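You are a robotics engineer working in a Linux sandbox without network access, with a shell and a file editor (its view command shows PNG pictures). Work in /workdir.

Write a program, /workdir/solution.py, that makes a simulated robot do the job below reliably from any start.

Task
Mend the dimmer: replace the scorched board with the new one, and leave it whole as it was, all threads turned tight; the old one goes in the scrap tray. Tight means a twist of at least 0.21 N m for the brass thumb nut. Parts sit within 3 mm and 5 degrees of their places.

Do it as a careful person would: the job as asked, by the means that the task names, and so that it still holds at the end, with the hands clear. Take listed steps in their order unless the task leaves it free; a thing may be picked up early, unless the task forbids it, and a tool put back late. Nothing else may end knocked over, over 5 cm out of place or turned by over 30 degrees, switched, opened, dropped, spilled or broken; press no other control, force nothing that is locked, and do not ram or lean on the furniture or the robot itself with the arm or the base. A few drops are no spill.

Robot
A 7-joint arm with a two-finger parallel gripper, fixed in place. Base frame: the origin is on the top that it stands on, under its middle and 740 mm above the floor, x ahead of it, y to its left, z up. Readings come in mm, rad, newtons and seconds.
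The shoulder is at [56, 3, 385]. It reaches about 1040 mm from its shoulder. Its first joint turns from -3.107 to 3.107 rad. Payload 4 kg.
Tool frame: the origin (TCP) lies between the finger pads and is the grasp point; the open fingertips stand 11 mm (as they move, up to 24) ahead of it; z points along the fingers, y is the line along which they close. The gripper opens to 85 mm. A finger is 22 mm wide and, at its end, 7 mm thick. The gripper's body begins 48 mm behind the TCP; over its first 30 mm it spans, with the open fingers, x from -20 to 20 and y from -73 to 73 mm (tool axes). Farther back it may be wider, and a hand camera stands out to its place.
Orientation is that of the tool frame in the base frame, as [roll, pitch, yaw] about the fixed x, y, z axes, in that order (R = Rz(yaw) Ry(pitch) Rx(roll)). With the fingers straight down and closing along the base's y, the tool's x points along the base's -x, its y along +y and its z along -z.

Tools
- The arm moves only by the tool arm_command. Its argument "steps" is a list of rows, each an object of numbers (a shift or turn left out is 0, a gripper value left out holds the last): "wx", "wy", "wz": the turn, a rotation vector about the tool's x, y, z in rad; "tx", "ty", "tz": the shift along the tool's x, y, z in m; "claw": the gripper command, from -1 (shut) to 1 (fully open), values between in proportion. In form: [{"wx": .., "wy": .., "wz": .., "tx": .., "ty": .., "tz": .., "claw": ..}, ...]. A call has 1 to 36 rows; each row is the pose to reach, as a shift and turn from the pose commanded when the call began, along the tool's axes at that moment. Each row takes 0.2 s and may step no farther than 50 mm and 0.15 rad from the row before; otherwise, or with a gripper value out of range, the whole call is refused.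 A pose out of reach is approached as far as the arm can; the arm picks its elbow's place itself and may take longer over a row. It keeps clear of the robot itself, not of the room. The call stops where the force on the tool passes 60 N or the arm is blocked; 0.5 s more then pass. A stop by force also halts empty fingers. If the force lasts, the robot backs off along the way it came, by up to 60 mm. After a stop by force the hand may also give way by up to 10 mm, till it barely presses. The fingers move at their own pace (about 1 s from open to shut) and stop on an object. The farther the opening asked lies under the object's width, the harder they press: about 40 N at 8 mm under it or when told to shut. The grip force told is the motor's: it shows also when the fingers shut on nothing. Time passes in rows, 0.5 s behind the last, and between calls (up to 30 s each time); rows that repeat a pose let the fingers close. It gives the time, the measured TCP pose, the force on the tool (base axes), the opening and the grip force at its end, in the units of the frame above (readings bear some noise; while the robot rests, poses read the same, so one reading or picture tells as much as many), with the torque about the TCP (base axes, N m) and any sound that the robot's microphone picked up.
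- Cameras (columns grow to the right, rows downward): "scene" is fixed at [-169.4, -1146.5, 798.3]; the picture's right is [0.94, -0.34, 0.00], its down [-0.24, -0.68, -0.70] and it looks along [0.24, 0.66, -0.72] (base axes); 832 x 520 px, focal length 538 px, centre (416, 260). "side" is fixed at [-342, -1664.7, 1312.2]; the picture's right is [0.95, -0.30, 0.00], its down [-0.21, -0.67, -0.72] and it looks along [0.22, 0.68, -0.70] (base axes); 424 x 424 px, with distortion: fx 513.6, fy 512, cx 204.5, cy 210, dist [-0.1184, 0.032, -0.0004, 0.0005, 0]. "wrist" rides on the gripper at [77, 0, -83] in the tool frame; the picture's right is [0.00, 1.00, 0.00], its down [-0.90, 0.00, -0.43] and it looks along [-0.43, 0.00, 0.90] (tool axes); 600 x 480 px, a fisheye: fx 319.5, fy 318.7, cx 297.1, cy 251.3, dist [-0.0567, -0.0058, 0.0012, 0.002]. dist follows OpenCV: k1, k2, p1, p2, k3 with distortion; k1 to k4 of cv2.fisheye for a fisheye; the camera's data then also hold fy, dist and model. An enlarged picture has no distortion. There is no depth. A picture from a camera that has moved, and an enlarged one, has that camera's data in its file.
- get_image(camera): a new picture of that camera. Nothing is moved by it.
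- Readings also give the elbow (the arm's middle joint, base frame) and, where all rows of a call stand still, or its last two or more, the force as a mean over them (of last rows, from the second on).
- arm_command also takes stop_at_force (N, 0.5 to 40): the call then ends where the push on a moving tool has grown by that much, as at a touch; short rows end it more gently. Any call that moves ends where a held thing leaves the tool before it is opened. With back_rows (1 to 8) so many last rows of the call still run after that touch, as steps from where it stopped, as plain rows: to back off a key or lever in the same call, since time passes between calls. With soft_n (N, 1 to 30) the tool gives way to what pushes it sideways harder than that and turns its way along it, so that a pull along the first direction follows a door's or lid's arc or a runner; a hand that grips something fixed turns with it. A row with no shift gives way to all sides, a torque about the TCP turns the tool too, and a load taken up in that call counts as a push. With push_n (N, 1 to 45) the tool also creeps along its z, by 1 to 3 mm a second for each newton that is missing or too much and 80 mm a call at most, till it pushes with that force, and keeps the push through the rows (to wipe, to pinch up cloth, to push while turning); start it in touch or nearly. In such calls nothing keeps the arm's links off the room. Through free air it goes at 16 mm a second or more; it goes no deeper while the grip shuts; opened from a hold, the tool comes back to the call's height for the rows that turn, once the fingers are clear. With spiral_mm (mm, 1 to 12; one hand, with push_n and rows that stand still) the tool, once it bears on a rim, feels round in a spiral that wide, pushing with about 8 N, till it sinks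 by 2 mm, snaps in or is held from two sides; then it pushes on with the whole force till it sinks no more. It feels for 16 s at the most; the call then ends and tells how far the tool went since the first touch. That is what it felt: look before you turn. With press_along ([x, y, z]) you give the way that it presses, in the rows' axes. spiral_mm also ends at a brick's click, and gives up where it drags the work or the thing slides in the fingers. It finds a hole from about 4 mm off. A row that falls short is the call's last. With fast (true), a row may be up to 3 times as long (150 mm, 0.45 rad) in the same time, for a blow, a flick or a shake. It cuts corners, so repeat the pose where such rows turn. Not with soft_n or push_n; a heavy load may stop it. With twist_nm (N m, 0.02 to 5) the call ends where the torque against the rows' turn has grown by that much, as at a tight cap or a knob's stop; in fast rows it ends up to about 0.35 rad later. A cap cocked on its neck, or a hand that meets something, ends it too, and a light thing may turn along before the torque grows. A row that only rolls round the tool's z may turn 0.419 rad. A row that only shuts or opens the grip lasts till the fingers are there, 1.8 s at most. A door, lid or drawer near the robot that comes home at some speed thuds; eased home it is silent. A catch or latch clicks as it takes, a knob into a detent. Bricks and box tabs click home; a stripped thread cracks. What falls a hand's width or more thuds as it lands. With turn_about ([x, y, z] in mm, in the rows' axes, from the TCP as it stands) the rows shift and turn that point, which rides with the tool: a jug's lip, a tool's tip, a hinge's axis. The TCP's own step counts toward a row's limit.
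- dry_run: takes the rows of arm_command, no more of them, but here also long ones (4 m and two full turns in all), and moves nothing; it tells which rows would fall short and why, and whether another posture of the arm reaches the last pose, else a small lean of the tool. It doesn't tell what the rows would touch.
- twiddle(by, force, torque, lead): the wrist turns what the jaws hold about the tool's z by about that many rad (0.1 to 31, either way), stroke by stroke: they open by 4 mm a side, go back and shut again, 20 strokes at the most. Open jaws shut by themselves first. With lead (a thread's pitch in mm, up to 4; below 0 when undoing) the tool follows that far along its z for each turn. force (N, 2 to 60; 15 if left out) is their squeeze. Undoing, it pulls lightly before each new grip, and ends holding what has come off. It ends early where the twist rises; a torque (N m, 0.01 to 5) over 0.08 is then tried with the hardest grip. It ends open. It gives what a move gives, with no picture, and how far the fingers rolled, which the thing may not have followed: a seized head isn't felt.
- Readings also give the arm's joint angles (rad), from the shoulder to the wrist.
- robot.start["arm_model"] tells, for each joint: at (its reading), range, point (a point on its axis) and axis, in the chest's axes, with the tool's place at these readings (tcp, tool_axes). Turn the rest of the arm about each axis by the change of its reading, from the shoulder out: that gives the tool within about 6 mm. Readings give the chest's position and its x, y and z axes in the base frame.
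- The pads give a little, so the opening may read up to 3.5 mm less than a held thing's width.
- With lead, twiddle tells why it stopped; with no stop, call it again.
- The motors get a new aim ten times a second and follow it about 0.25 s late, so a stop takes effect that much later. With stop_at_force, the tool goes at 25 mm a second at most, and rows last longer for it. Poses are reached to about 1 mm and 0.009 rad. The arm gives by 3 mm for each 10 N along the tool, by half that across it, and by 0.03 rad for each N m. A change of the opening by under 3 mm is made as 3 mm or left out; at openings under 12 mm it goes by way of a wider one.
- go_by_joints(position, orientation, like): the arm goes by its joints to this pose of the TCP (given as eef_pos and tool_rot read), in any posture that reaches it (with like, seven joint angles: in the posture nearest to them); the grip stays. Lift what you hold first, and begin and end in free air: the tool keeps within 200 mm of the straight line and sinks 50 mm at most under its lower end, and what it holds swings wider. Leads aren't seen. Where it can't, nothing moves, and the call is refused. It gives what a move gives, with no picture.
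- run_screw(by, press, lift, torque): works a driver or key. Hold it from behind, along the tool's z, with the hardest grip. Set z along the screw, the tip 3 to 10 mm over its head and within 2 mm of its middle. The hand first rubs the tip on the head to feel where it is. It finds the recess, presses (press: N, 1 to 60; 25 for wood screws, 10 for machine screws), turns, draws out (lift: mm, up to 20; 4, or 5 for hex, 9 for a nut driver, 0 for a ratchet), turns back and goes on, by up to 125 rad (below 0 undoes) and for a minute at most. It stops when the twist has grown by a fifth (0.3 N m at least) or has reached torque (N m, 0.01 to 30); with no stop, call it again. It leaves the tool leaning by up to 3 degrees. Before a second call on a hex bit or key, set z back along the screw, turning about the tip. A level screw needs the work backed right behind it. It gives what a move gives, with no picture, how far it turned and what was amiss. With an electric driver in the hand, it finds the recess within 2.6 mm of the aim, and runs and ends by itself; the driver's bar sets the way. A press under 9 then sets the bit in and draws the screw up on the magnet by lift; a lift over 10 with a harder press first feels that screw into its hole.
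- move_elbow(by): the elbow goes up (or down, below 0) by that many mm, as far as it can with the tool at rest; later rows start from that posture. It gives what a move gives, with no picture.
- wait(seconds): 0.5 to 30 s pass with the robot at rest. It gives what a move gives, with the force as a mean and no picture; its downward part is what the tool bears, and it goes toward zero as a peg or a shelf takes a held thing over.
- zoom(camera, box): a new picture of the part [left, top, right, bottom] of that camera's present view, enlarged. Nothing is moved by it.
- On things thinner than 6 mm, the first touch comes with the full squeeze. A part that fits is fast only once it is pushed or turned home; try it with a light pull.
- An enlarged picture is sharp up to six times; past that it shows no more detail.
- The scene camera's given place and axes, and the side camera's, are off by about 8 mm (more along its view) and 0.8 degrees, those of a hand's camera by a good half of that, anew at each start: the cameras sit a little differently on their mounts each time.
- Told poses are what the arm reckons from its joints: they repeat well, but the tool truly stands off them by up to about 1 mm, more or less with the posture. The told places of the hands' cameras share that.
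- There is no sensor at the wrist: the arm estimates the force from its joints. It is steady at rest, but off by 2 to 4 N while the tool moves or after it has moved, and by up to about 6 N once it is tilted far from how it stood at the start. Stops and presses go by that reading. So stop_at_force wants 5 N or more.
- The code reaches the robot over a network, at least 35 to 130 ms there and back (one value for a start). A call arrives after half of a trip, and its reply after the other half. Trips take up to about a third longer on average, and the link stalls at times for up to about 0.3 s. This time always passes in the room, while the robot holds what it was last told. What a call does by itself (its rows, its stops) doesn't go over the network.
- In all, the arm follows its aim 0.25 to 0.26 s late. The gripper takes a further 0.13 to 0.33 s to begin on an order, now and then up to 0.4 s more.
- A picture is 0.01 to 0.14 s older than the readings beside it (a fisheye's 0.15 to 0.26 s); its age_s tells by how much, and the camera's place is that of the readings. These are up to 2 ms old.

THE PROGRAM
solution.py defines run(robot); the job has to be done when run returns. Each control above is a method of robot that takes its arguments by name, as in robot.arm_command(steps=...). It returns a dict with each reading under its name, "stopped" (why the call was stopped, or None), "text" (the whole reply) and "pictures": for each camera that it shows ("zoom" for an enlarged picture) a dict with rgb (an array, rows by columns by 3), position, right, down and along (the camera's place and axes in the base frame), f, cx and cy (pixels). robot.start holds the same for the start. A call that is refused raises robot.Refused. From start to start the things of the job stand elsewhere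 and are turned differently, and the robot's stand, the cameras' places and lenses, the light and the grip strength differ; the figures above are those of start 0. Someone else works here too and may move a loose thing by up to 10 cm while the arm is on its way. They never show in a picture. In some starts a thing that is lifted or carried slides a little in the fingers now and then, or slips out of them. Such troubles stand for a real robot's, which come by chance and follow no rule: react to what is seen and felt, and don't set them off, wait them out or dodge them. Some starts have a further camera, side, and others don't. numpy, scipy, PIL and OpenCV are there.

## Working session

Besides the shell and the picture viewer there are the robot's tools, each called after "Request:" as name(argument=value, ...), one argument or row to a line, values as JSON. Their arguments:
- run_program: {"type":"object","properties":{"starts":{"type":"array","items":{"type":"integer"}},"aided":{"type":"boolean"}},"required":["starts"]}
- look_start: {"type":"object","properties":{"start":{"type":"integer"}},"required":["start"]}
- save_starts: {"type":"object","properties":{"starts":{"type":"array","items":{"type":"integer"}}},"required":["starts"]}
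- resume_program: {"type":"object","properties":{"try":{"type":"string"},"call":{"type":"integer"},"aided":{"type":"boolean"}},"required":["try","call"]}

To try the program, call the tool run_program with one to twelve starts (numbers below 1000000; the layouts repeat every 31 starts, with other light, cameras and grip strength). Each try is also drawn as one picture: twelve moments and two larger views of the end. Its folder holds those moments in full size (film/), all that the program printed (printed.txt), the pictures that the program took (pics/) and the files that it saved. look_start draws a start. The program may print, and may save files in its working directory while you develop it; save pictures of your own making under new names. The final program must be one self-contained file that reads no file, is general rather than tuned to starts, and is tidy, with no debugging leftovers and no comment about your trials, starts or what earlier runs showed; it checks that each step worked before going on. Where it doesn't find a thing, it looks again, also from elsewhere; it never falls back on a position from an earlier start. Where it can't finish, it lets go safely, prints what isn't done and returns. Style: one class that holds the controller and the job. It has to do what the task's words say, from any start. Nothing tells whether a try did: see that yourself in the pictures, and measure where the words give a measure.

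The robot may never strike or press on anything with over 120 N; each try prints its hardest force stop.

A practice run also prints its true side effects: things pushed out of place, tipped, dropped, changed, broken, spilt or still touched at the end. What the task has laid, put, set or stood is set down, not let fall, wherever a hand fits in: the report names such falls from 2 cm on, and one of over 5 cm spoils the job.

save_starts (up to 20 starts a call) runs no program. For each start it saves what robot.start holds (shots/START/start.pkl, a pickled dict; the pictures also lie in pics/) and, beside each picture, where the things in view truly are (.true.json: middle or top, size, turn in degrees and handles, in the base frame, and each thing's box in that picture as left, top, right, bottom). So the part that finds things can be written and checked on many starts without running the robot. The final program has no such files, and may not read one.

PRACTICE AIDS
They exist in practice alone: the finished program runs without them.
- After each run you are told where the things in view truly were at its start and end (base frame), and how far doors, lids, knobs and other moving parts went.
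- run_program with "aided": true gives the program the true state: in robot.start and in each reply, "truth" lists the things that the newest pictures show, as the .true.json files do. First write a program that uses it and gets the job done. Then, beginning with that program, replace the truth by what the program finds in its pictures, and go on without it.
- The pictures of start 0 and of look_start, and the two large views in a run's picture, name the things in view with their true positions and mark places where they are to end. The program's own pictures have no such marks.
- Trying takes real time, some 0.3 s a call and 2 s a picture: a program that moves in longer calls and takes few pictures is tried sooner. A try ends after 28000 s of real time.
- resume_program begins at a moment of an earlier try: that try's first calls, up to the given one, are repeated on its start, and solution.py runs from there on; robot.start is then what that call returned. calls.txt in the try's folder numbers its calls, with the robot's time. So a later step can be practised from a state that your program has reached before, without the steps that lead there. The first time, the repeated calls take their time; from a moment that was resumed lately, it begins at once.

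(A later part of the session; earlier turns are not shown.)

```bash
cd /workdir && cat src/a_head.py src/b_sight.py
```

```text
"""Mends the dimmer: swaps its scorched board for the new one and closes it again.

Lengths are in mm and angles in rad. A pose is a 4 x 4 matrix, in the base frame unless told
otherwise. Every part is modelled as a few upright solids; the same model serves to find it by
its colours, to measure it by its edges and to keep the hand clear of it.
"""

from contextlib import suppress
from functools import lru_cache
from itertools import groupby, product
from types import SimpleNamespace

import cv2
import numpy as np
from numpy.linalg import inv, norm
from scipy.optimize import least_squares
from scipy.spatial.transform import Rotation


# ---------------------------------------------------------------------------------- geometry

def frame(shift=(0, 0, 0), turn=(0, 0, 0)):
    pose = np.eye(4)
    pose[:3, :3] = Rotation.from_rotvec(turn).as_matrix()
    pose[:3, 3] = shift
    return pose


def flat(x=0, y=0, z=0, yaw=0):
    return frame((x, y, z), (0, 0, yaw))


def downward(yaw, lean=0):
    """The tool with its fingers down, its camera toward yaw and its fingertips leant that way."""
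    return flat(yaw=yaw) @ frame(turn=(np.pi, 0, 0)) @ frame(turn=(0, lean, 0))


def raised(pose, height):
    return flat(z=height) @ pose


def nudged(pose, change):
    return pose @ frame(change[:3], change[3:])


def change_between(start, end):
    """The shift and turn, in the axes of start, that nudge it to end."""
    step = inv(start) @ end
    return np.r_[step[:3, 3], Rotation.from_matrix(step[:3, :3]).as_rotvec()]


def distance(one, other):
    return norm(one[:3, 3] - other[:3, 3])


def heading(pose):
    return np.arctan2(pose[1, 0], pose[0, 0])


def wrap(angle):
    return (angle + np.pi) % (2 * np.pi) - np.pi


def carry(pose, points):
    return np.asarray(points, float) @ pose[:3, :3].T + pose[:3, 3]


def lattice(*axes):
    return np.stack(np.meshgrid(*axes, indexing="ij"), -1)


def solid(x, y, bottom, top, length, width=None, colours=(), sharp=True):
    """An upright box or, with no width, a cylinder; with no height, a mere marking. Only the
    edges of sharp solids are measured by."""
    return SimpleNamespace(x=x, y=y, bottom=bottom, top=top, length=length, width=width or length,
                           round=width is None, colours=colours, sharp=sharp)


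def walls(bottom, top, length, width, thickness, **options):
    x, y = (length - thickness) / 2, (width - thickness) / 2
    return [*[solid(side * x, 0, bottom, top, thickness, width, **options) for side in (-1, 1)],
            *[solid(0, side * y, bottom, top, length, thickness, **options) for side in (-1, 1)]]


def outline(body, z, spacing, grow=0):
    """Points round a solid at the height z, each followed by its tangent."""
    half = np.array([body.length, body.width]) / 2 + grow
    if body.round:
        angles = np.linspace(0, 2 * np.pi, max(12, int(6.3 * half[0] / spacing)), endpoint=False)
        outward = np.c_[np.cos(angles), np.sin(angles)]
        points, along = outward * half, outward[:, ::-1] * (-1, 1)
    else:
        corners = half * np.array([(1, -1), (1, 1), (-1, 1), (-1, -1), (1, -1)])
        points, along = np.empty((0, 2)), np.empty((0, 2))
        for start, side in zip(corners, np.diff(corners, axis=0)):
            count = int(norm(side) / spacing)
            shares = (np.arange(count) + 1)[:, None] / (count + 1)
            points = np.r_[points, start + shares * side]
            along = np.r_[along, np.tile(side / norm(side), (count, 1))]
    level = np.zeros(len(points))
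    return np.c_[points + (body.x, body.y), level + z, along, level]


def covers(body, points, grow=0):
    """Which points lie within the solid's footprint."""
    offset = np.abs(points[..., :2] - (body.x, body.y))
    if body.round:
        return norm(offset, axis=-1) <= body.length / 2 + grow
    return (offset <= np.array([body.length, body.width]) / 2 + grow + 1e-6).all(-1)


def filling(body, spacing, heights, grow=0):
    """Points all over the solid's footprint at the given heights."""
    axes = [middle + np.linspace(-0.5, 0.5, int(size / spacing) + 2) * max(size + 2 * grow, 0)
            for middle, size in ((body.x, body.length), (body.y, body.width))]
    points = lattice(*axes, heights).reshape(-1, 3)
    points = points[covers(body, points, max(grow, -body.width / 2 + 0.1))]
    return np.r_[points, outline(body, heights[0], spacing, grow)[:, :3]] if body.round else points


def hidden(eye, points, bodies):
    """Which points are out of the eye's sight behind the bodies, given as (pose, solid)."""
    result = np.zeros(len(points), bool)
    for pose, body in bodies:
        angles = np.arange(0, 12, 1 if body.round else 3) * np.pi / 6
        faces = np.r_[np.c_[np.cos(angles), np.sin(angles), 0 * angles], [(0, 0, 1), (0, 0, -1)]]
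        half = np.array([body.length, body.width, body.top - body.bottom]) / 2
        extent = np.abs(faces) @ half
        if body.round:
            extent[:-2] = 0.96 * half[0]
        into = inv(pose @ flat(body.x, body.y, body.bottom + half[2]))
        near = carry(into, points) @ faces.T - extent + 0.15
        far = carry(into, eye) @ faces.T - extent + 0.15
        crossing = near / (near - far + 1e-12)
        enter = np.where(near > far, crossing, 0).max(1)
        leave = np.where(near < far, crossing, 1).min(1)
        result |= (enter < leave) & (half[2] > 0)
    return result


# ------------------------------------------------------------------------------------- models

STUD_X, STUD_TOP, PITCH, THREAD_LENGTH = 94, 113, 1.25, 8
TWIST = 0.27  # N m; a nut counts as tight from 0.21
NUTS = ("first nut", "second nut")
BOARDS = ("old board", "new board")

NUT = [solid(0, 0, 5.4, 16, 28.9, colours=("yellow", "not mat")), solid(0, 0, 16, 16, 8.6),
       solid(0, 0, 0, 5.4, 18, sharp=False)]
BOARD = [solid(0, 0, 0, 2, 150.4, 50.2, ("green",)), solid(-72.3, 0, 2, 47.5, 1.6, 50),
         solid(0, 0, 4.7, 21.8, 22.3, 18.3, ("yellow",)), solid(0, 0, 2, 23, 10, 24.3),
         solid(66.4, 0, 2, 14.2, 9.3, 26.4, ("light",)), solid(-41.9, 3, 22.8, 22.8, 10.5),
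         *[solid(43.3, y, 18.5, 18.5, 8) for y in (-6, 6)]]
SHAPES = {
    "chassis": [solid(0, 0, 0, 24, 250, 116, ("grey",), sharp=False),
                solid(0, 0, 24, 30, 156, 56, ("light",), sharp=False),
                *walls(24, 34, 158, 58, 2),
                *[solid(x, 0, 24, 79, 15) for x in (-STUD_X, STUD_X)],
                *[solid(x, 0, 79, 112, 8) for x in (-STUD_X, STUD_X)]],
    "stud": [solid(0, 0, 0, 17, 8), solid(0, 0, 18, 18, 6.5)],
    "cover": [solid(0, 0, 0, 71, 230, 86, ("light",)),
              solid(0, 0, 71, 95, 80, 18, ("black",), sharp=False),
              *[solid(x, 0, 71, 71, 10.5) for x in (-STUD_X, STUD_X)]],
    "bar": [solid(0, 0, 0, 11.8, 210.3, 24, ("orange",)),
            *[solid(x, 0, 11.8, 11.8, 9.8) for x in (-STUD_X, STUD_X)]],
    "bench": [],
    "tray": [solid(0, 0, 0, 4, 208, 108, sharp=False), *walls(0, 24, 209, 109, 6, sharp=False),
             solid(0, 0, 25, 25, 209, 109), solid(0, 0, 25, 25, 204.5, 104.5),
             solid(0, 0, 20, 20, 210, 110, ("red",), sharp=False)],
    **dict.fromkeys(NUTS, NUT), **dict.fromkeys(BOARDS, BOARD),
}

# Ranges of log(blue / red), of green against both and of brightness, all measured from the mat's.
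COLOURS = {
    "mat": ((-0.14, 0.16), (-0.06, 0.06), (-1.2, 0.6)),
    "grey": ((-0.7, -0.33), (-0.12, 0.07), (-9, 9)),
    "light": ((-0.7, -0.33), (-0.12, 0.07), (-0.1, 9)),
    "black": ((-0.75, -0.25), (-0.15, 0.1), (-9, -0.65)),
    "green": ((-0.95, 0.1), (0.1, 9), (-9, 9)),
    "yellow": ((-9, -0.9), (0.13, 9), (-9, 9)),
    "orange": ((-9, -1.0), (-0.25, 0.16), (-9, 9)),
    "red": ((-9, -0.9), (-9, -0.25), (-9, 9)),
}

# Where each part sits on the chassis, and how far above that it first meets what guides it.
SEATS = {"cover": flat(z=24), "bar": flat(z=79), **dict.fromkeys(BOARDS, flat(z=30)),
         NUTS[0]: flat(-STUD_X, 0, 95), NUTS[1]: flat(STUD_X, 0, 95)}
ENTRY = {"cover": 20, "bar": 34, **dict.fromkeys(BOARDS, 4), **dict.fromkeys(NUTS, 10)}

# How each part may be gripped: the fingertips' place and yaw, the width there, and a cost.
GRIPS = {
    "cover": [(flat(0, 0, 76.5, yaw), 18, 0) for yaw in (0, np.pi)],
    "bar": [(flat(0, 0, 3, yaw), 24, 0) for yaw in (0, np.pi)],
    **dict.fromkeys(NUTS, [(flat(0, 0, 3, turn * np.pi / 6), 29.5, 0) for turn in range(12)]),
    **dict.fromkeys(BOARDS, [(flat(0, 0, 8.5, yaw), 24.2, 0) for yaw in (0, np.pi)]
                    + [(flat(0, y, 8.5, yaw), 22.3, 0.5 + abs(y) / 4)
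                       for y in (0, -9, 9) for yaw in (-np.pi / 2, np.pi / 2)]),
}

STAND = [solid(15, 43, 0, 101, 210, 346), solid(60, 0, 0, 300, 100), solid(-40, 165, 0, 900, 64)]
CAMERA = np.array([77, 0, -82.5])
WRIST, WRIST_RANGE = (0, 0, -309.5), np.array([254, 724])
SPREAD, HOVER, LIFT = 20, 55, 120
CELL, MAP_SPAN = 2, 1020
COARSE = lattice(*[np.arange(3 - MAP_SPAN, MAP_SPAN, 3 * CELL)] * 2, [0])[:, :, 0]

# How far a pose may be off, in each shift and turn, when it is fitted to a picture.
LEVEL = (8, 8, 0.01, 1e-5, 1e-5, 0.1)
ON_THREAD = (3, 3, 4, 1e-5, 1e-5, 1e-5)
IN_HAND = (4, 0.5, 4, 0.01, 0.1, 0.01)


def hand(gap):
    """The hand's solids in the tool frame: the seven that its camera can see come first."""
    tip = np.interp(gap, (30, 45, 65, 85), (23.5, 21.6, 17.5, 11))
    return [*[solid(0, side * (gap / 2 + 5), -5, tip, 22, 10) for side in (-1, 1)],
            *[solid(0, side * (gap / 2 + 10), -40, tip - 26, 28, 19) for side in (-1, 1)],
            *[solid(0, side * (gap / 4 + 37), -90, tip - 52, 38, 73 - gap / 2) for side in (-1, 1)],
            solid(0, 0, -100, -58, 40, 84), solid(0, 0, -300, -85, 84),
            solid(-40, 0, -120, -83, 24, 40), solid(69, 0, -125, -80, 62, 28),
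            solid(84, 0, -80, -66, 32, 28),
            solid(56, 0, -162, -140, 44, 94)]


def skin(bodies, grow=0):
    """Points all over the solids' surfaces."""
    points = []
    for body in bodies:
        ends = body.bottom - grow, body.top + grow
        points.append(filling(body, 8, ends, grow))
        points += [outline(body, z, 8, grow)[:, :3] for z in np.arange(*ends, 16)]
    return np.vstack(points)


@lru_cache
def hand_skin(gap):
    """Points all over the hand, in the tool frame, with a margin round all but the fingertips."""
    return np.r_[skin(hand(gap)[:2]), skin(hand(gap)[2:], 4)]


def grasps(name):
    """The ways to hold a part, each with the tool's pose in the part's frame."""
    result = []
    for (tips, width, cost), lean in product(GRIPS[name], np.radians(np.arange(-42, 43, 7))):
        pads = raised(tips, 7 * np.cos(lean) + 11 * abs(np.sin(lean)))
        result.append(SimpleNamespace(pose=pads @ downward(0, lean) @ flat(z=-16.5), width=width,
                                      yaw=heading(tips), cost=cost + 4 * abs(lean)))
    return sorted(result, key=lambda grasp: grasp.cost)


def size(name):
    """A part's length, width and height."""
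    return np.max([(body.length, body.width, body.top) for body in SHAPES[name]], axis=0)


def corners(name):
    return lattice((-0.5, 0.5), (-0.5, 0.5), (0, 1)).reshape(-1, 3) * size(name)


def mismatch(name, pose, goal):
    """How far the part's farthest corner is from where it would be at the goal."""
    points = [(0, 0, 0)] if name in NUTS else corners(name)
    return norm(carry(pose, points) - carry(goal, points), axis=1).max()


def cells(points):
    """The index of the map cells under the points."""
    index = np.clip((points[..., :2] + MAP_SPAN) / CELL, 0, 2 * MAP_SPAN / CELL - 1).astype(int)
    return index[..., 0], index[..., 1]


def stamp(heights, bodies, grow):
    """Raises a height map to the tops of the bodies, given as (pose, solid)."""
    for pose, body in (item for item in bodies if item[1].top > item[1].bottom):
        rim = np.stack(cells(carry(pose, outline(body, body.top, 2, grow)[:, :3]))[::-1], -1)
        left, top, width, height = cv2.boundingRect(rim.astype(np.int32))
        patch = np.zeros((height, width), np.float32)
        cv2.fillConvexPoly(patch, cv2.convexHull((rim - (left, top)).astype(np.int32)),
                           pose[2, 3] + body.top)
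        window = heights[top:top + height, left:left + width]
        np.maximum(window, patch, out=window)
    return heights


def widened(image, length):
    """The map with its high places grown outward by that length."""
    across = 2 * int(length / CELL) + 1
    return cv2.dilate(image, np.ones((across, across), np.uint8))


def inland(mask):
    """How far each cell lies inside the mask."""
    return CELL * cv2.distanceTransform(mask.astype(np.uint8), cv2.DIST_L2, 5)


# ----------------------------------------------------------------------------------- pictures

def make_view(picture, mount=np.zeros(6)):
    """A picture with its camera's pose; mount is how the camera truly sits against the told pose."""
    axes = np.c_[picture["right"], picture["down"], picture["along"]]
    told = frame(picture["position"], Rotation.from_matrix(axes).as_rotvec())
    image = cv2.GaussianBlur(picture["rgb"].astype(np.float32), (0, 0), 0.9)
    return SimpleNamespace(
        told=told, pose=nudged(told, mount), image=image, masks={},
        usable=np.ones(image.shape[:2], np.uint8),
        focal=np.array([picture["f"], picture.get("fy") or picture["f"]]),
        centre=np.array([picture["cx"], picture["cy"]]) - 0.5,
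        fisheye=picture["dist"] if picture.get("model") == "fisheye" else None)


def project(view, points):
    local = (points - view.pose[:3, 3]) @ view.pose[:3, :3]
    slope = local[..., :2] / np.maximum(local[..., 2:], 1e-3)
    if view.fisheye is not None:
        radius = norm(slope, axis=-1, keepdims=True) + 1e-9
        angle = np.arctan(radius)
        slope = slope / radius * angle * np.polyval([*view.fisheye[::-1], 1], angle ** 2)
    return np.clip(slope * view.focal + view.centre, -5000, 5000)


def sample(image, pixels, mode=cv2.INTER_NEAREST):
    """The image's values at the pixels, zero outside it."""
    count = pixels.size // 2
    spots = np.resize(pixels.astype(np.float32), (count // 256 + 1, 256, 2))
    values = cv2.remap(image, spots, None, mode).reshape(-1, *image.shape[2:])
    return values[:count].reshape(pixels.shape[:-1] + image.shape[2:])


def blank_out(view, pose, bodies):
    """Marks as unusable what the solids at that pose cover, and a fisheye's black corners."""
    for body in bodies:
        pixels = project(view, carry(pose, filling(body, 10, (body.bottom, body.top), 1)))
        cv2.fillConvexPoly(view.usable, cv2.convexHull(pixels.astype(np.int32)), 0)
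    if view.fisheye is not None:
        pixels = lattice(*map(np.arange, view.usable.shape))[..., ::-1]
        view.usable[norm((pixels - view.centre) / view.focal, axis=-1) > 0.95] = 0


def colour_mask(view, colour):
    """Which usable pixels have that colour. The blue mat serves as the colour chart."""
    if not view.masks:
        red, green, blue = np.log(view.image + 6).transpose(2, 0, 1)
        tones = np.dstack([blue - red, green - (red + blue) / 2, (red + green + blue) / 3])
        lit = tones[(view.usable > 0) & (tones[..., 2] > 3.3)]
        counts, blues, greens = np.histogram2d(*lit.T[:2], (30, 16), ((0.1, 1), (-0.1, 0.22)))
        votes = cv2.GaussianBlur(counts, (0, 0), 1) * blues[1:, None] ** 3
        row, column = np.unravel_index(votes.argmax(), votes.shape)
        peak = np.array([blues[row] + 0.015, greens[column] + 0.01])
        mat = lit[(np.abs(lit[:, :2] - peak) < (0.08, 0.04)).all(1)]
        tones -= np.median(mat, 0) if len(mat) > 500 else (0.5, 0.05, 4.6)
        for name, ranges in COLOURS.items():
            view.masks[name] = (cv2.inRange(tones, *zip(*ranges)) > 0) * view.usable
        view.masks["not mat"] = view.usable - view.masks["mat"]
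    return view.masks[colour]


def probes(bodies):
    """Where each colour of the bodies shows from above (weight > 0) and just ends (weight < 0)."""
    result = []
    for pose, body in bodies:
        for colour in body.colours:
            spacing = max(5, (body.length + body.width) / 12)
            inset = min(4, body.width / 8)
            inside = carry(pose, outline(body, body.top, spacing, -inset)[:, :3])
            inside = inside[~hidden(carry(pose, (0, 0, 1e5)), inside, bodies)]
            around = carry(pose, outline(body, body.top, spacing, inset + 2)[:, :3])
            if len(inside) > 3:
                weight = np.sqrt(body.length + body.width)
                result += [(point, colour, weight / len(inside)) for point in inside]
                result += [(point, colour, -weight / len(around)) for point in around]
    return result


def search(views, bodies, near, span, yaws, shunned=()):
    """The level pose within span of near at which the bodies' colours match the views best.

    Returns it with its score, which is 1 for a perfect match. Places within 20 mm of a shunned
    pose are left out, and of two equal matches the nearer one wins.
    """
    tests, step = probes(bodies), 3 if span < 300 else 5
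    border = int(max(norm(point[:2]) for point, _, _ in tests) / step) + 2
    half = int(span / step) + border
    axis = np.arange(-half, half + 1) * step
    ground = lattice(axis, axis, [0])[:, :, 0] + near[:3, 3]
    overhead = [(1 + (norm((ground - view.pose[:3, 3])[..., :2], axis=-1) / 150) ** 2) ** -2
                for view in views]
    maps = {}
    for height, colour in {(round(point[2]), colour) for point, colour, _ in tests}:
        votes, looks = 3e-6, 1e-5
        for view, weight in zip(views, overhead):
            pixels = project(view, ground + (0, 0, height))
            votes = votes + weight * sample(colour_mask(view, colour), pixels)
            looks = looks + weight * sample(view.usable, pixels)
        maps[height, colour] = cv2.GaussianBlur((votes / looks).astype(np.float32), (0, 0), 0.6)
    places = ground[border:-border, border:-border]
    cost = 0.04 * norm(places - near[:3, 3], axis=-1) / span
    for pose in shunned:
        cost[norm(places[..., :2] - pose[:2, 3], axis=-1) < 20] = 9
    total = sum(max(weight, 0) for _, _, weight in tests)
    count, best = len(places), (None, -9)
    for yaw in yaws:
        score = -cost.astype(np.float32)
        shifts = np.round(carry(flat(yaw=yaw), [test[0] for test in tests]) / step).astype(int)
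        for (point, colour, weight), (row, column, _) in zip(tests, shifts + border):
            patch = maps[round(point[2]), colour][row:row + count, column:column + count]
            score += np.float32(weight / total) * patch
        if score.max() > best[1]:
            best = flat(*places[np.unravel_index(score.argmax(), score.shape)], yaw), score.max()
    return best


def visible_edges(view, bodies, pose, others):
    """The points and tangents, in the part's frame, of those edges that the view can show."""
    eye = view.pose[:3, 3]
    edges = []
    for body in bodies:
        if not body.sharp:
            continue
        spacing = 2.5 if body.length < 100 else 4
        edges += [outline(body, z, spacing) for z in {body.top, body.bottom}]
        if body.round:
            toward = carry(inv(pose), eye)[:2] - (body.x, body.y)
            spread = np.arccos(min(1, body.length / 2 / norm(toward)))
            for angle in np.arctan2(toward[1], toward[0]) + np.array([-spread, spread]):
                x, y = (body.x, body.y) + body.length / 2 * np.array([np.cos(angle), np.sin(angle)])
                if norm(toward) > 0.2 * norm(eye - pose[:3, 3]):
                    edges += [[(x, y, z, 0, 0, 1)] for z in np.arange(body.bottom + 2, body.top - 1, 2)]
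    edges = np.vstack(edges)
    points = carry(pose, edges[:, :3])
    seen = sample(view.usable, project(view, points)) > 0
    return edges[seen & ~hidden(eye, points, [(pose, body) for body in bodies] + list(others))]


def edge_candidates(view, edges, pose, reach):
    """For each model edge point, the strongest steps in the picture across it, within reach."""
    points = carry(pose, edges[:, :3])
    pixels = project(view, points)
    along = project(view, carry(pose, edges[:, :3] + 0.2 * edges[:, 3:])) - pixels
    along /= norm(along, axis=1, keepdims=True) + 1e-9
    across = along[:, ::-1] * (1, -1)
    scale = norm(points - view.pose[:3, 3], axis=1, keepdims=True) / view.focal[0]
    width = int(np.clip(reach / np.median(scale), 3, 90)) + 2
    steps = np.arange(-width, width + 1)
    strip = (pixels[:, None, None] + across[:, None, None] * steps[:, None, None]
             + along[:, None, None] * np.arange(-2, 3)[:, None])
    profile = sample(view.image, strip, cv2.INTER_LINEAR).mean(2)
    slope = norm(profile[:, 2:] - profile[:, :-2], axis=2) / 2
    before, here, after = slope[:, :-2], slope[:, 1:-1], slope[:, 2:]
    peak = (here > before) & (here >= after) & (here > 2)
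    peak &= sample(view.usable, strip[:, 2:-2, 2]) > 0
    offsets = steps[2:-2] + 0.5 * (before - after) / np.minimum(before - 2 * here + after, -1e-6)
    strength = np.where(peak, here / (here + 6), 0)
    best = np.argsort(-strength, axis=1)[:, :5]
    return (pixels, across * scale, np.take_along_axis(offsets, best, 1) * scale,
            np.take_along_axis(strength, best, 1))


def fit(view, bodies, pose, doubt, reach=6, others=(), pivot=None):
    """Moves a part's pose till its edges lie on the picture's.

    doubt is how far the pose may be off in each shift and turn of the pivot frame (the part's
    own by default). The result holds the pose, the edge points with the pixels and normals at
    which they were seen, and as its quality the share found of those edges that fix the part
    lengthwise or of those that fix it crosswise, whichever is less.
    """
    pivot = pose if pivot is None else pivot
    within, doubt, change = inv(pivot) @ pose, np.array(doubt, float), np.zeros(6)
    for stage, span in enumerate((reach, 2, 1)):
        pose = nudged(pivot, change) @ within
        edges = visible_edges(view, bodies, pose, others)
        if len(edges) < 12:
            return SimpleNamespace(pose=pose, quality=0)
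        pixels, normals, offsets, strength = edge_candidates(view, edges, pose, 1.3 * span)
        pixel_size = np.median(norm(normals, axis=1))
        slopes = np.empty((len(edges), 6))
        for axis, small in enumerate(np.diag([0.1] * 3 + [0.001] * 3)):
            shifted = project(view, carry(nudged(pivot, change + small) @ within, edges[:, :3]))
            slopes[:, axis] = ((shifted - pixels) * normals).sum(1) / small[axis]
        step, widths = np.zeros(6), (0.5, 0.4, 0.3, 0.3)
        if stage == 0:
            lever = np.abs(slopes).max(0) + 1e-9
            limits = np.minimum(reach / lever, 2.5 * doubt)
            loose = np.argsort(-limits * lever)[:3]
            trials = np.zeros((13 ** 3, 6))
            trials[:, loose] = lattice(*np.outer(limits[loose], np.linspace(-1, 1, 13))).reshape(-1, 3)
            misses = (offsets - (trials @ slopes.T)[..., None]) / (reach / 6)
            step = trials[(strength * np.exp(-0.5 * misses ** 2)).max(2).sum(1).argmax()]
            widths = (reach / 6, reach / 6, reach / 9, 0.5)
        for width in widths:
            misses = offsets - (slopes @ step)[:, None]
            support = strength * np.exp(-0.5 * (misses / max(width, 0.6 * pixel_size)) ** 2)
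            chosen = np.arange(len(edges)), support.argmax(1)
            weighted = slopes.T * support[chosen] / 0.4 ** 2
            step = step + np.linalg.solve(weighted @ slopes + np.diag(doubt ** -2),
                                          weighted @ misses[chosen] - (change + step) / doubt ** 2)
        change += step
    found = (strength[chosen] > 0) & (np.abs(misses[chosen]) < max(0.5, 1.2 * pixel_size))
    pixels = pixels + normals * (offsets[chosen] / (normals ** 2).sum(1))[:, None]
    telling = slopes[:, :2] ** 2
    quality = ((found @ telling + 1) / (telling.sum(0) + 2)).min()
    return SimpleNamespace(pose=nudged(pivot, change) @ within, quality=quality, edges=edges,
                           found=found, pixels=pixels, normals=normals)
```

```bash
cd /workdir && cat src/c_arm.py src/d_survey.py
```

```text
class DimmerRepair:
    """Drives the arm through the repair. A step that goes wrong raises RuntimeError."""

    def __init__(self, robot):
        start = robot.start
        self.robot = robot
        self.shoulder = np.r_[start["arm_model"]["point"][0][:2], 0] + start["chest position"]
        self.offsets = [np.zeros(3)]
        self.note(start)
        self.lens = make_view(start["pictures"]["wrist"])
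        self.offsets = [self.lens.told[:3, 3] - carry(self.tool, CAMERA)]
        self.note(start)
        self.camera, self.mount = inv(self.tool) @ self.lens.told, np.zeros(6)
        self.aim, self.opening = self.tool, 85
        self.at, self.mounted = {}, set(SEATS) - {"new board"}
        self.spots, self.claims = {}, {}
        self.held = self.hold = self.grasp = self.bias = None
        self.ground = np.zeros((2 * MAP_SPAN // CELL,) * 2, np.float32)
        self.mat = self.bench = self.ground > 0

    # ------------------------------------------------------------------------------- the arm

    def note(self, reply):
        """Keeps a reply's readings, with the tool's place as the wrist camera's data reckon it."""
        place = reply["eef_pos"] + np.mean(self.offsets, axis=0)
        self.tool = frame(place, Rotation.from_euler("xyz", reply["tool_rot"]).as_rotvec())
        self.gap, self.joints, self.resting = reply["finger_gap"], reply["joint angles"], False
        return reply

    @staticmethod
    def rows(changes, opening):
        keys = ("tx", "ty", "tz", "wx", "wy", "wz", "claw")
        return [dict(zip(keys, np.r_[change[:3] / 1000, change[3:], opening / 42.5 - 1].tolist()))
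                for change in changes]

    def send(self, changes, **options):
        """One call of the arm, to changes from the present aim; returns why it stopped, or None."""
        reply = self.note(self.robot.arm_command(steps=self.rows(changes, self.opening), **options))
        self.aim = nudged(self.aim, changes[-1])
        miss = change_between(self.aim, self.tool)
        if reply["stopped"] or "push_n" in options or norm(miss[:3]) > 3 or norm(miss[3:]) > 0.03:
            self.aim = self.tool
        short = "near the robot's body" if "robot's body" in reply["text"] else "out of reach"
        return reply["stopped"] or (short if norm(miss[:3]) > 8 else None)

    def follow(self, poses, **options):
        for first in range(0, len(poses), 20):
            changes = [change_between(self.aim, pose) for pose in poses[first:first + 20]]
            if norm(changes[0][:3]) > 49 or norm(changes[0][3:]) > 0.149:
                changes.insert(0, changes[0] / 2)
            stopped = self.send(changes, **options)
            if stopped:
                return stopped
        return None

    @staticmethod
    def line(start, goal, step=45):
        change = change_between(start, goal)
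        count = int(max(norm(change[:3]) / step, norm(change[3:]) / 0.135)) + 1
        return [nudged(start, change * (index + 1) / count) for index in range(count)]

    def move(self, goal):
        return self.follow(self.line(self.aim, goal))

    def creep(self, goal, force, step=2.5):
        """Goes straight and slowly, and stops where the push has grown by that force."""
        return self.follow(self.line(self.aim, goal, step), stop_at_force=force)

    def settle(self, goal):
        """Brings the tool exactly to a pose nearby, in free air."""
        for _ in range(4):
            if self.move(goal):
                raise RuntimeError("the hand was stopped on its approach")
            miss = change_between(self.aim, self.tool)
            if norm(miss[:2]) + 90 * abs(miss[5]) < 0.6 and norm(miss[3:5]) < 0.008:
                return
            self.aim = nudged(self.aim, miss / 2)

    def jaws(self, opening):
        if opening != self.opening:
            self.opening = opening
            self.send([np.zeros(6)])

    def polar(self, pose):
        """A tool pose as bearing, radius, height, two tilts and roll, all seen from the shoulder."""
        x, y = pose[:2, 3] - self.shoulder[:2]
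        bearing = np.arctan2(y, x)
        turn = Rotation.from_matrix((flat(yaw=-bearing) @ pose @ downward(0))[:3, :3])
        return np.r_[bearing, np.hypot(x, y), pose[2, 3], turn.as_euler("XYZ")]

    def from_polar(self, bearing, radius, height, *angles):
        turn = Rotation.from_euler("XYZ", angles).as_rotvec()
        return flat(*self.shoulder[:2], 0, bearing) @ frame((radius, 0, height), turn) @ downward(0)

    def crossing(self, goal):
        """A level way from above the aim to above the goal: straight, but wide of the stand, and
        rolling the way that keeps the last joint within its range."""
        start, end = self.polar(self.aim), self.polar(goal)
        start[5] = self.joints[6] + wrap(start[5] - self.joints[6])
        start[2] = end[2] = max(start[2], end[2])
        sweep = (end[0] - start[0]) / np.pi
        count = 50
        for _ in range(2):
            shares = np.linspace(0, 1, count + 1)
            way = start + shares[:, None] * (end - start)
            chord = np.sinc(sweep) / (shares * np.sinc(shares * sweep) / end[1]
                                      + (1 - shares) * np.sinc((1 - shares) * sweep) / start[1])
            way[:, 1] = np.maximum(chord, min(start[1], end[1], 330))
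            poses = [self.from_polar(*place) for place in way]
            steps = np.array([change_between(*pair) for pair in zip(poses, poses[1:])])
            pace = max(norm(steps[:, :3], axis=1).max() / 42, norm(steps[:, 3:], axis=1).max() / 0.13)
            count = int(pace * count) + 1
        return poses

    def route(self, goal):
        """The way to a goal: up, across just high enough to clear everything, and down."""
        poses, points = self.crossing(goal), self.load_points()
        heights = np.maximum(widened(self.heights(), 14), 45)
        for _ in range(3):
            lack = np.clip(12 - min(self.headroom(pose, points, heights) for pose in poses), 0, 120)
            poses = [self.reachable(raised(pose, lack)) for pose in poses]
        poses = [self.aim, *poses, goal]
        return [pose for pair in zip(poses, poses[1:]) for pose in self.line(*pair)]

    def wrist_is_flipped(self):
        return abs(self.joints[4]) > 1.9

    def rearrange(self):
        """Brings the arm into its plain posture, with the elbow away from the stand's mast."""
        bearing, *_, roll = self.polar(self.aim)
        away = 0.6 if bearing > 0.9 else 0
        self.note(self.robot.go_by_joints(
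            position=self.aim[:3, 3].tolist(),
            orientation=Rotation.from_matrix(self.aim[:3, :3]).as_euler("xyz").tolist(),
            like=[bearing - away, self.joints[1], -away, self.joints[3], 0, abs(self.joints[5]), roll]))
        self.aim = self.tool

    def travel(self, goal):
        for attempt in range(4):
            if self.wrist_is_flipped():
                self.follow(self.route(self.from_polar(self.polar(self.aim)[0], 470, 450, 0, 0, 0)))
                self.rearrange()
            elif abs(np.sin(self.joints[1]) * np.sin(self.joints[2])) > 0.45:
                self.note(self.robot.move_elbow(by=120))
            stopped = self.follow(self.route(goal))
            self.check_grip()
            if not stopped and (attempt or not self.wrist_is_flipped()):
                return
            if stopped and "body" in stopped:
                self.rearrange()
            elif stopped and not self.wrist_is_flipped():
                break
        raise RuntimeError(f"the arm was stopped on its way ({stopped})")

    # ------------------------------------------------------------------------ room and reach

    def bodies(self, names):
        return [(self.at[name], body) for name in names for body in SHAPES[name]]

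    def standing(self, *apart_from):
        """The names of the parts that stand on the bench or on the chassis."""
        return [name for name in self.at if name != self.held and name not in apart_from]

    def heights(self, *apart_from, shrink=0):
        """A map of how high things stand on the bench. It errs on the large side for the things
        that were only mapped; shrink takes some of that off."""
        bodies = self.bodies(self.standing(*apart_from)) + [(flat(), body) for body in STAND]
        return stamp(-widened(-self.ground, shrink), bodies, 2)

    def load_points(self):
        """Points on the hand and on what it holds, in the tool frame."""
        points = hand_skin(round(self.gap))
        return np.r_[points, carry(self.hold, skin(SHAPES[self.held]))] if self.held else points

    @staticmethod
    def headroom(pose, points, heights):
        placed = carry(pose, points)
        return (placed[:, 2] - heights[cells(placed)]).min()

    def reachable(self, pose):
        """The tool pose, shifted toward or away from the shoulder if the wrist cannot get there."""
        wrist = carry(pose, WRIST) - self.shoulder
        out = norm(wrist[:2])
        limits = np.sqrt(np.maximum(WRIST_RANGE ** 2 - max(wrist[2], 0) ** 2, 0))
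        return flat(*wrist[:2] * (np.clip(out, *limits) / out - 1)) @ pose

    def workable(self, pose, points, heights, rise=LIFT, slack=0):
        """Whether the tool can stand at that pose, clear of everything, and go straight up."""
        beyond = max(distance(one, self.reachable(one)) for one in (pose, raised(pose, rise)))
        return (beyond < 0.01 + slack and abs(self.polar(pose)[5]) < 2.45 + slack / 20
                and self.headroom(pose, points, heights) > 1 - slack)

    # --------------------------------------------------------------------------------- looking

    def picture(self, points=None):
        """A wrist picture with the arm at rest, enlarged round the points where that helps."""
        if not self.resting:
            self.note(self.robot.wait(seconds=0.5))
            self.resting = True
        limits = np.array(self.lens.usable.shape[::-1])
        low, high = np.zeros(2), limits
        if points is not None:
            self.lens.pose = nudged(self.tool @ self.camera, self.mount)
            pixels = project(self.lens, points)
            middle = np.clip((pixels.min(0) + pixels.max(0)) / 2, 50, limits - 50)
            half = np.maximum(np.ptp(pixels, axis=0) / 2 + 18, 50)
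            low, high = np.maximum(middle - half, 0), np.minimum(middle + half, limits)
        shot = None
        if (high - low).max() < 380:
            box = np.r_[low, high].astype(int).tolist()
            shot = self.robot.zoom(camera="wrist", box=box)["pictures"]["zoom"]
        if shot is None or shot["f"] < self.lens.focal[0]:
            shot = self.robot.get_image(camera="wrist")["pictures"]["wrist"]
        view = make_view(shot, self.mount)
        view.tool = view.told @ inv(self.camera)
        view.tool[:3, 3] = view.told[:3, 3] - view.tool[:3, :3] @ CAMERA
        if len(self.offsets) < 12:
            self.offsets.append(view.tool[:3, 3] - self.tool[:3, 3] + np.mean(self.offsets, axis=0))
        blank_out(view, view.tool, hand(self.gap)[:7])
        return view

    def surroundings(self):
        """A whole wrist picture in which what the hand holds does not count."""
        view = self.picture()
        if self.held:
            blank_out(view, view.tool @ self.hold, SHAPES[self.held])
        return view

    def viewpoint(self, name, ranges, yaws, sidesteps=(0,)):
        """A free tool pose from which the camera looks at the part, over the bench if it can be."""
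        target = carry(self.at[name], (0, 0, size(name)[2] * (0.3 if name == "chassis" else 1)))
        heights, points = widened(self.heights(), 10), self.load_points()
        for limits in (heights + 999 * ~self.bench, heights):
            for length, lean, yaw, side in product(ranges, (0, 0.2, -0.2, 0.45, -0.4), yaws, sidesteps):
                tool = downward(yaw, lean)
                tool[:3, 3] = target - carry(tool @ self.camera, (side, -0.05 * length, length))
                if self.workable(raised(tool, -10), points, limits, 40):
                    return tool
        raise RuntimeError(f"there is no room to look at the {name}")

    def facing(self, name, turn=0):
        """Tool yaws to look at a part with: along it first, and the easiest on the wrist first."""
        bearing = self.polar(self.at[name])[0]
        along = 0 if name in NUTS else wrap(2 * (heading(self.at[name]) - bearing)) / 2
        return bearing + along + turn + np.array([0, np.pi, -np.pi / 2, np.pi / 2])

    # ------------------------------------------------------------------------------ the survey

    @staticmethod
    def seen_as_mat(views, points):
        masks = [cv2.erode(colour_mask(view, "mat"), np.ones((3, 3), np.uint8)) for view in views]
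        return np.any([sample(mask, project(view, points)) for mask, view in zip(masks, views)], axis=0)

    def map_mat(self, views):
        """Maps where the mat shows and, from its outline, the bench top."""
        mat = self.seen_as_mat(views, COARSE).astype(np.uint8)
        mat = cv2.morphologyEx(mat, cv2.MORPH_OPEN, np.ones((3, 3), np.uint8))
        _, labels, stats, _ = cv2.connectedComponentsWithStats(mat)
        areas = np.r_[0, stats[1:, cv2.CC_STAT_AREA]]
        large = (areas > 0.1 * areas.max())[labels]
        if not large.any():
            raise RuntimeError("the bench is not in sight")
        bench = cv2.fillConvexPoly(np.zeros_like(mat), cv2.convexHull(cv2.findNonZero(large * mat)), 1)
        self.mat, self.bench = (np.kron(image, np.ones((3, 3))) > 0 for image in (mat & bench, bench))

    def map_heights(self, views):
        """Maps what else stands on the bench. Space counts as filled where no view shows the mat
        through it and filled space lies just below."""
        self.map_mat(views)
        known = self.bodies(self.standing()) + [(flat(), body) for body in STAND]
        known = stamp(np.zeros_like(self.ground), known, 22) > 0
        filled = (inland((inland(self.bench) > 12) & ~self.mat & ~known) > 7)[1::3, 1::3]
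        allowed, tops = (self.bench & ~known)[1::3, 1::3], np.zeros(filled.shape, np.float32)
        for level in range(0, 290, 10):
            filled = (cv2.dilate(filled.astype(np.uint8), np.ones((3, 3), np.uint8)) > 0) & allowed
            filled[filled] = ~self.seen_as_mat(views, COARSE[filled] + (0, 0, level))
            tops[filled] = level + 10
        self.ground = widened(np.kron(cv2.medianBlur(tops, 3), np.ones((3, 3), np.float32)), 4)
        self.mat = (self.mat | known) & self.bench

    def overview(self, scene=None):
        """Takes pictures from high up, spread over the part of the bench that is within reach.
        Given a view of the whole scene to start from, it maps the bench as it goes."""
        middle = self.polar(self.bench_middle())[0]
        stations = [self.from_polar(middle + side / radius, radius, 460, 0, -lean, 0) @ flat(*-CAMERA)
                    for radius, lean in ((340, 0), (570, 0.45), (790, 0.45))
                    for side in (-285, -95, 95, 285)]
        heights, points = widened(self.heights(), 30), self.load_points()
        stations = [tool for tool in stations if self.workable(tool, points, heights, 0)]
        views = []
        while True:
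            depth = inland(self.bench)
            choices = [index for index, tool in enumerate(stations)
                       if depth[cells(carry(tool, CAMERA))] > 90]
            if not choices:
                return views
            self.travel(stations.pop(min(choices, key=lambda i: distance(stations[i], self.tool))))
            views.append(self.surroundings())
            if scene:
                self.map_mat([scene] + views)

    def bench_middle(self):
        return flat(*(np.argwhere(self.bench).mean(0) * CELL - MAP_SPAN))

    def assembly(self, name):
        """The parts that are looked for together with that one."""
        together = name == "chassis" or name in self.mounted
        return ["chassis", *sorted(self.mounted)] if together else [name]

    def spot(self, name, views, span):
        """Looks for a part, by its colours, within span of where it was last known."""
        names = self.assembly(name)
        last = self.at[names[0]]
        yaws = np.arange(0, 360, 4) if names[0] in BOARDS else np.arange(-90, 90, 3)
        yaws = heading(last) + np.radians([0] if names[0] in NUTS else yaws)
        twins = [self.at[other] for pair in (NUTS, BOARDS) for other in pair
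                 if names[0] in pair and other in self.standing(name)]
        bodies = [(inv(last) @ pose, body) for pose, body in self.bodies(names)]
        pose, score = search(views, bodies, last, span, yaws, twins)
        if score > 0.25 and mismatch(names[0], pose, last) > 9:
            self.update(names[0], pose)
        return score > 0.25

    def survey(self):
        """Finds the dimmer, the new board and the tray, and maps the bench round them."""
        self.at = {}
        scene = make_view(self.robot.get_image(camera="scene")["pictures"]["scene"])
        self.map_mat([scene])
        views = self.overview(scene)
        middle = self.bench_middle()
        self.at = {"bench": flat(), "tray": middle, "new board": middle}
        self.place_dimmer(middle)
        if not all(self.spot(name, views, 650) for name in ("chassis", "tray", "new board")):
            raise RuntimeError("the dimmer, the new board and the tray were not all found")
        self.map_heights(views)
        close_views = self.calibrate()
        self.locate("tray")
        self.locate("new board")
        for view in views:
            view.pose = nudged(view.told, self.mount)
        self.map_heights(views)
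        self.find_card_end(views + close_views)

    def place_dimmer(self, chassis):
        self.at.update({"chassis": chassis, **{name: chassis @ SEATS[name] for name in self.mounted}})

    def calibrate(self):
        """Works out how the wrist camera truly sits, from several looks at the closed dimmer."""
        self.locate("cover")
        model = SHAPES["cover"][:2] + [solid(x, 0, 76.4, 87, 28.9) for x in (-STUD_X, STUD_X)]
        bearing, views = self.polar(self.at["cover"])[0], []
        for turn, length, side in ((0, 340, 0), (-1, 230, 60), (-2.1, 210, 0), (-0.6, 260, -90),
                                   (0.5, 175, 0), (1.2, 250, 80), (2.1, 210, 0)):
            yaws = bearing + turn * np.array([1, 0.7, 0.4])
            self.travel(self.viewpoint("cover", (length, length + 50, 400), yaws, (side, 0)))
            views.append(self.picture(carry(self.at["cover"], corners("cover"))))
        for reach, doubt in ((12, (8, 8, 6, 0.02, 0.02, 0.03)), (2, (1, 1, 1, 0.005, 0.005, 0.005))):
            cover = self.at["cover"]
            fits = [(view, fit(view, model, cover, doubt, reach)) for view in views]
            fits = [(view, result) for view, result in fits if result.quality > 0.55]
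            if len(fits) < 5:
                raise RuntimeError("the dimmer did not show clearly enough to calibrate on")

            def misses(values):
                pose, parts = cover @ flat(*values[6:8], 0, values[8]), []
                for view in views:
                    view.pose = nudged(view.told, values[:6])
                for view, seen in fits:
                    error = project(view, carry(pose, seen.edges[:, :3])) - seen.pixels
                    parts.append((error * seen.normals).sum(1)[seen.found])
                return np.concatenate(parts)

            best = least_squares(misses, np.r_[self.mount, 0, 0, 0], loss="soft_l1", f_scale=0.3,
                                 x_scale=[1, 1, 1, 0.003, 0.003, 0.003, 1, 1, 0.003])
            if np.median(np.abs(misses(best.x))) > 0.4:
                raise RuntimeError("the looks at the dimmer do not agree")
            self.mount = best.x[:6]
            self.update("cover", cover @ flat(*best.x[6:8], 0, best.x[8]))
        return views

    def find_card_end(self, views):
        """Turns the chassis's frame so that the end with the yellow CARD END label is its -x."""
        label = lattice(np.arange(-70, -34, 2), np.r_[-57:-44:2, 45:58:2], [24]).reshape(-1, 3)
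        ways = [self.at["chassis"] @ flat(yaw=yaw) for yaw in (0, np.pi)]
        yellow = np.zeros(2)
        for (index, way), view in product(enumerate(ways), views):
            points = carry(way, label)
            shown = ~hidden(view.pose[:3, 3], points, self.bodies(self.mounted))
            yellow[index] += (sample(colour_mask(view, "yellow"), project(view, points)) * shown).sum()
        if yellow.max() < 20 + 3 * yellow.min():
            raise RuntimeError("the label at the card end was not seen")
        self.place_dimmer(ways[yellow.argmax()])

    def update(self, name, pose):
        """Notes a part's new pose; if a part of the dimmer has gone far, so has the rest."""
        shift = pose @ inv(self.at[name])
        shift[2, 3] = 0
        if name in ("chassis", "cover") or mismatch(name, shift @ self.at[name], self.at[name]) > 4:
            for part in self.assembly(name):
                self.at[part] = shift @ self.at[part]
        self.at[name] = pose

    def sight(self, name, pose, doubt=LEVEL, reach=4, least=0.45):
        """Fits a part, expected at that pose, to a new picture from where the arm stands."""
        view = self.picture(carry(pose, corners(name)))
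        others = self.bodies(self.standing(name))
        if self.held:
            others += [(view.tool @ self.hold, body) for body in SHAPES[self.held]]
        result = fit(view, SHAPES[name], pose, doubt, reach, others)
        if result.quality < least:
            raise RuntimeError(f"the {name} does not show where it should")
        return result.pose

    def measure(self, name, **options):
        screwed_on = name in NUTS and name in self.mounted
        pose = self.sight(name, self.at[name], ON_THREAD if screwed_on else LEVEL, **options)
        if screwed_on:
            pose[2, 3] = SEATS[name][2, 3] + np.clip(pose[2, 3] - SEATS[name][2, 3], 0, THREAD_LENGTH + 2)
        self.update(name, pose)

    def locate(self, name):
        """Goes and finds out exactly where a part is now, looking past what the hand holds."""
        near = 190 if name in NUTS else 270
        sidesteps = {None: (0,), "cover": (170, -170)}.get(self.held, (110, -110))
        for extra, turn in ((0, 0), (0, 0), (60, 1.2), (0, 0), (60, -1.2), (0, 0)):
            if turn < 0 and not self.spot(name, self.overview(), 650):
                continue
            ranges = near + extra + np.array([0, 60, 130])
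            self.travel(self.viewpoint(name, ranges, self.facing(name, turn), sidesteps))
            with suppress(RuntimeError):
                return self.measure(name, reach=9, least=0.7)
            expected = self.at[name]
            if self.spot(name, [self.surroundings()], 140) and distance(self.at[name], expected) < 40:
                with suppress(RuntimeError):
                    return self.measure(name, reach=9)
        raise RuntimeError(f"the {name} was not found")

    def confirm(self, name):
        """Sees whether a part has been moved. Past a held part, small shifts cannot be told."""
        known = dict(self.at)
        self.locate(name)
        if mismatch(name, self.at[name], known[name]) < 10:
            self.at = known
```

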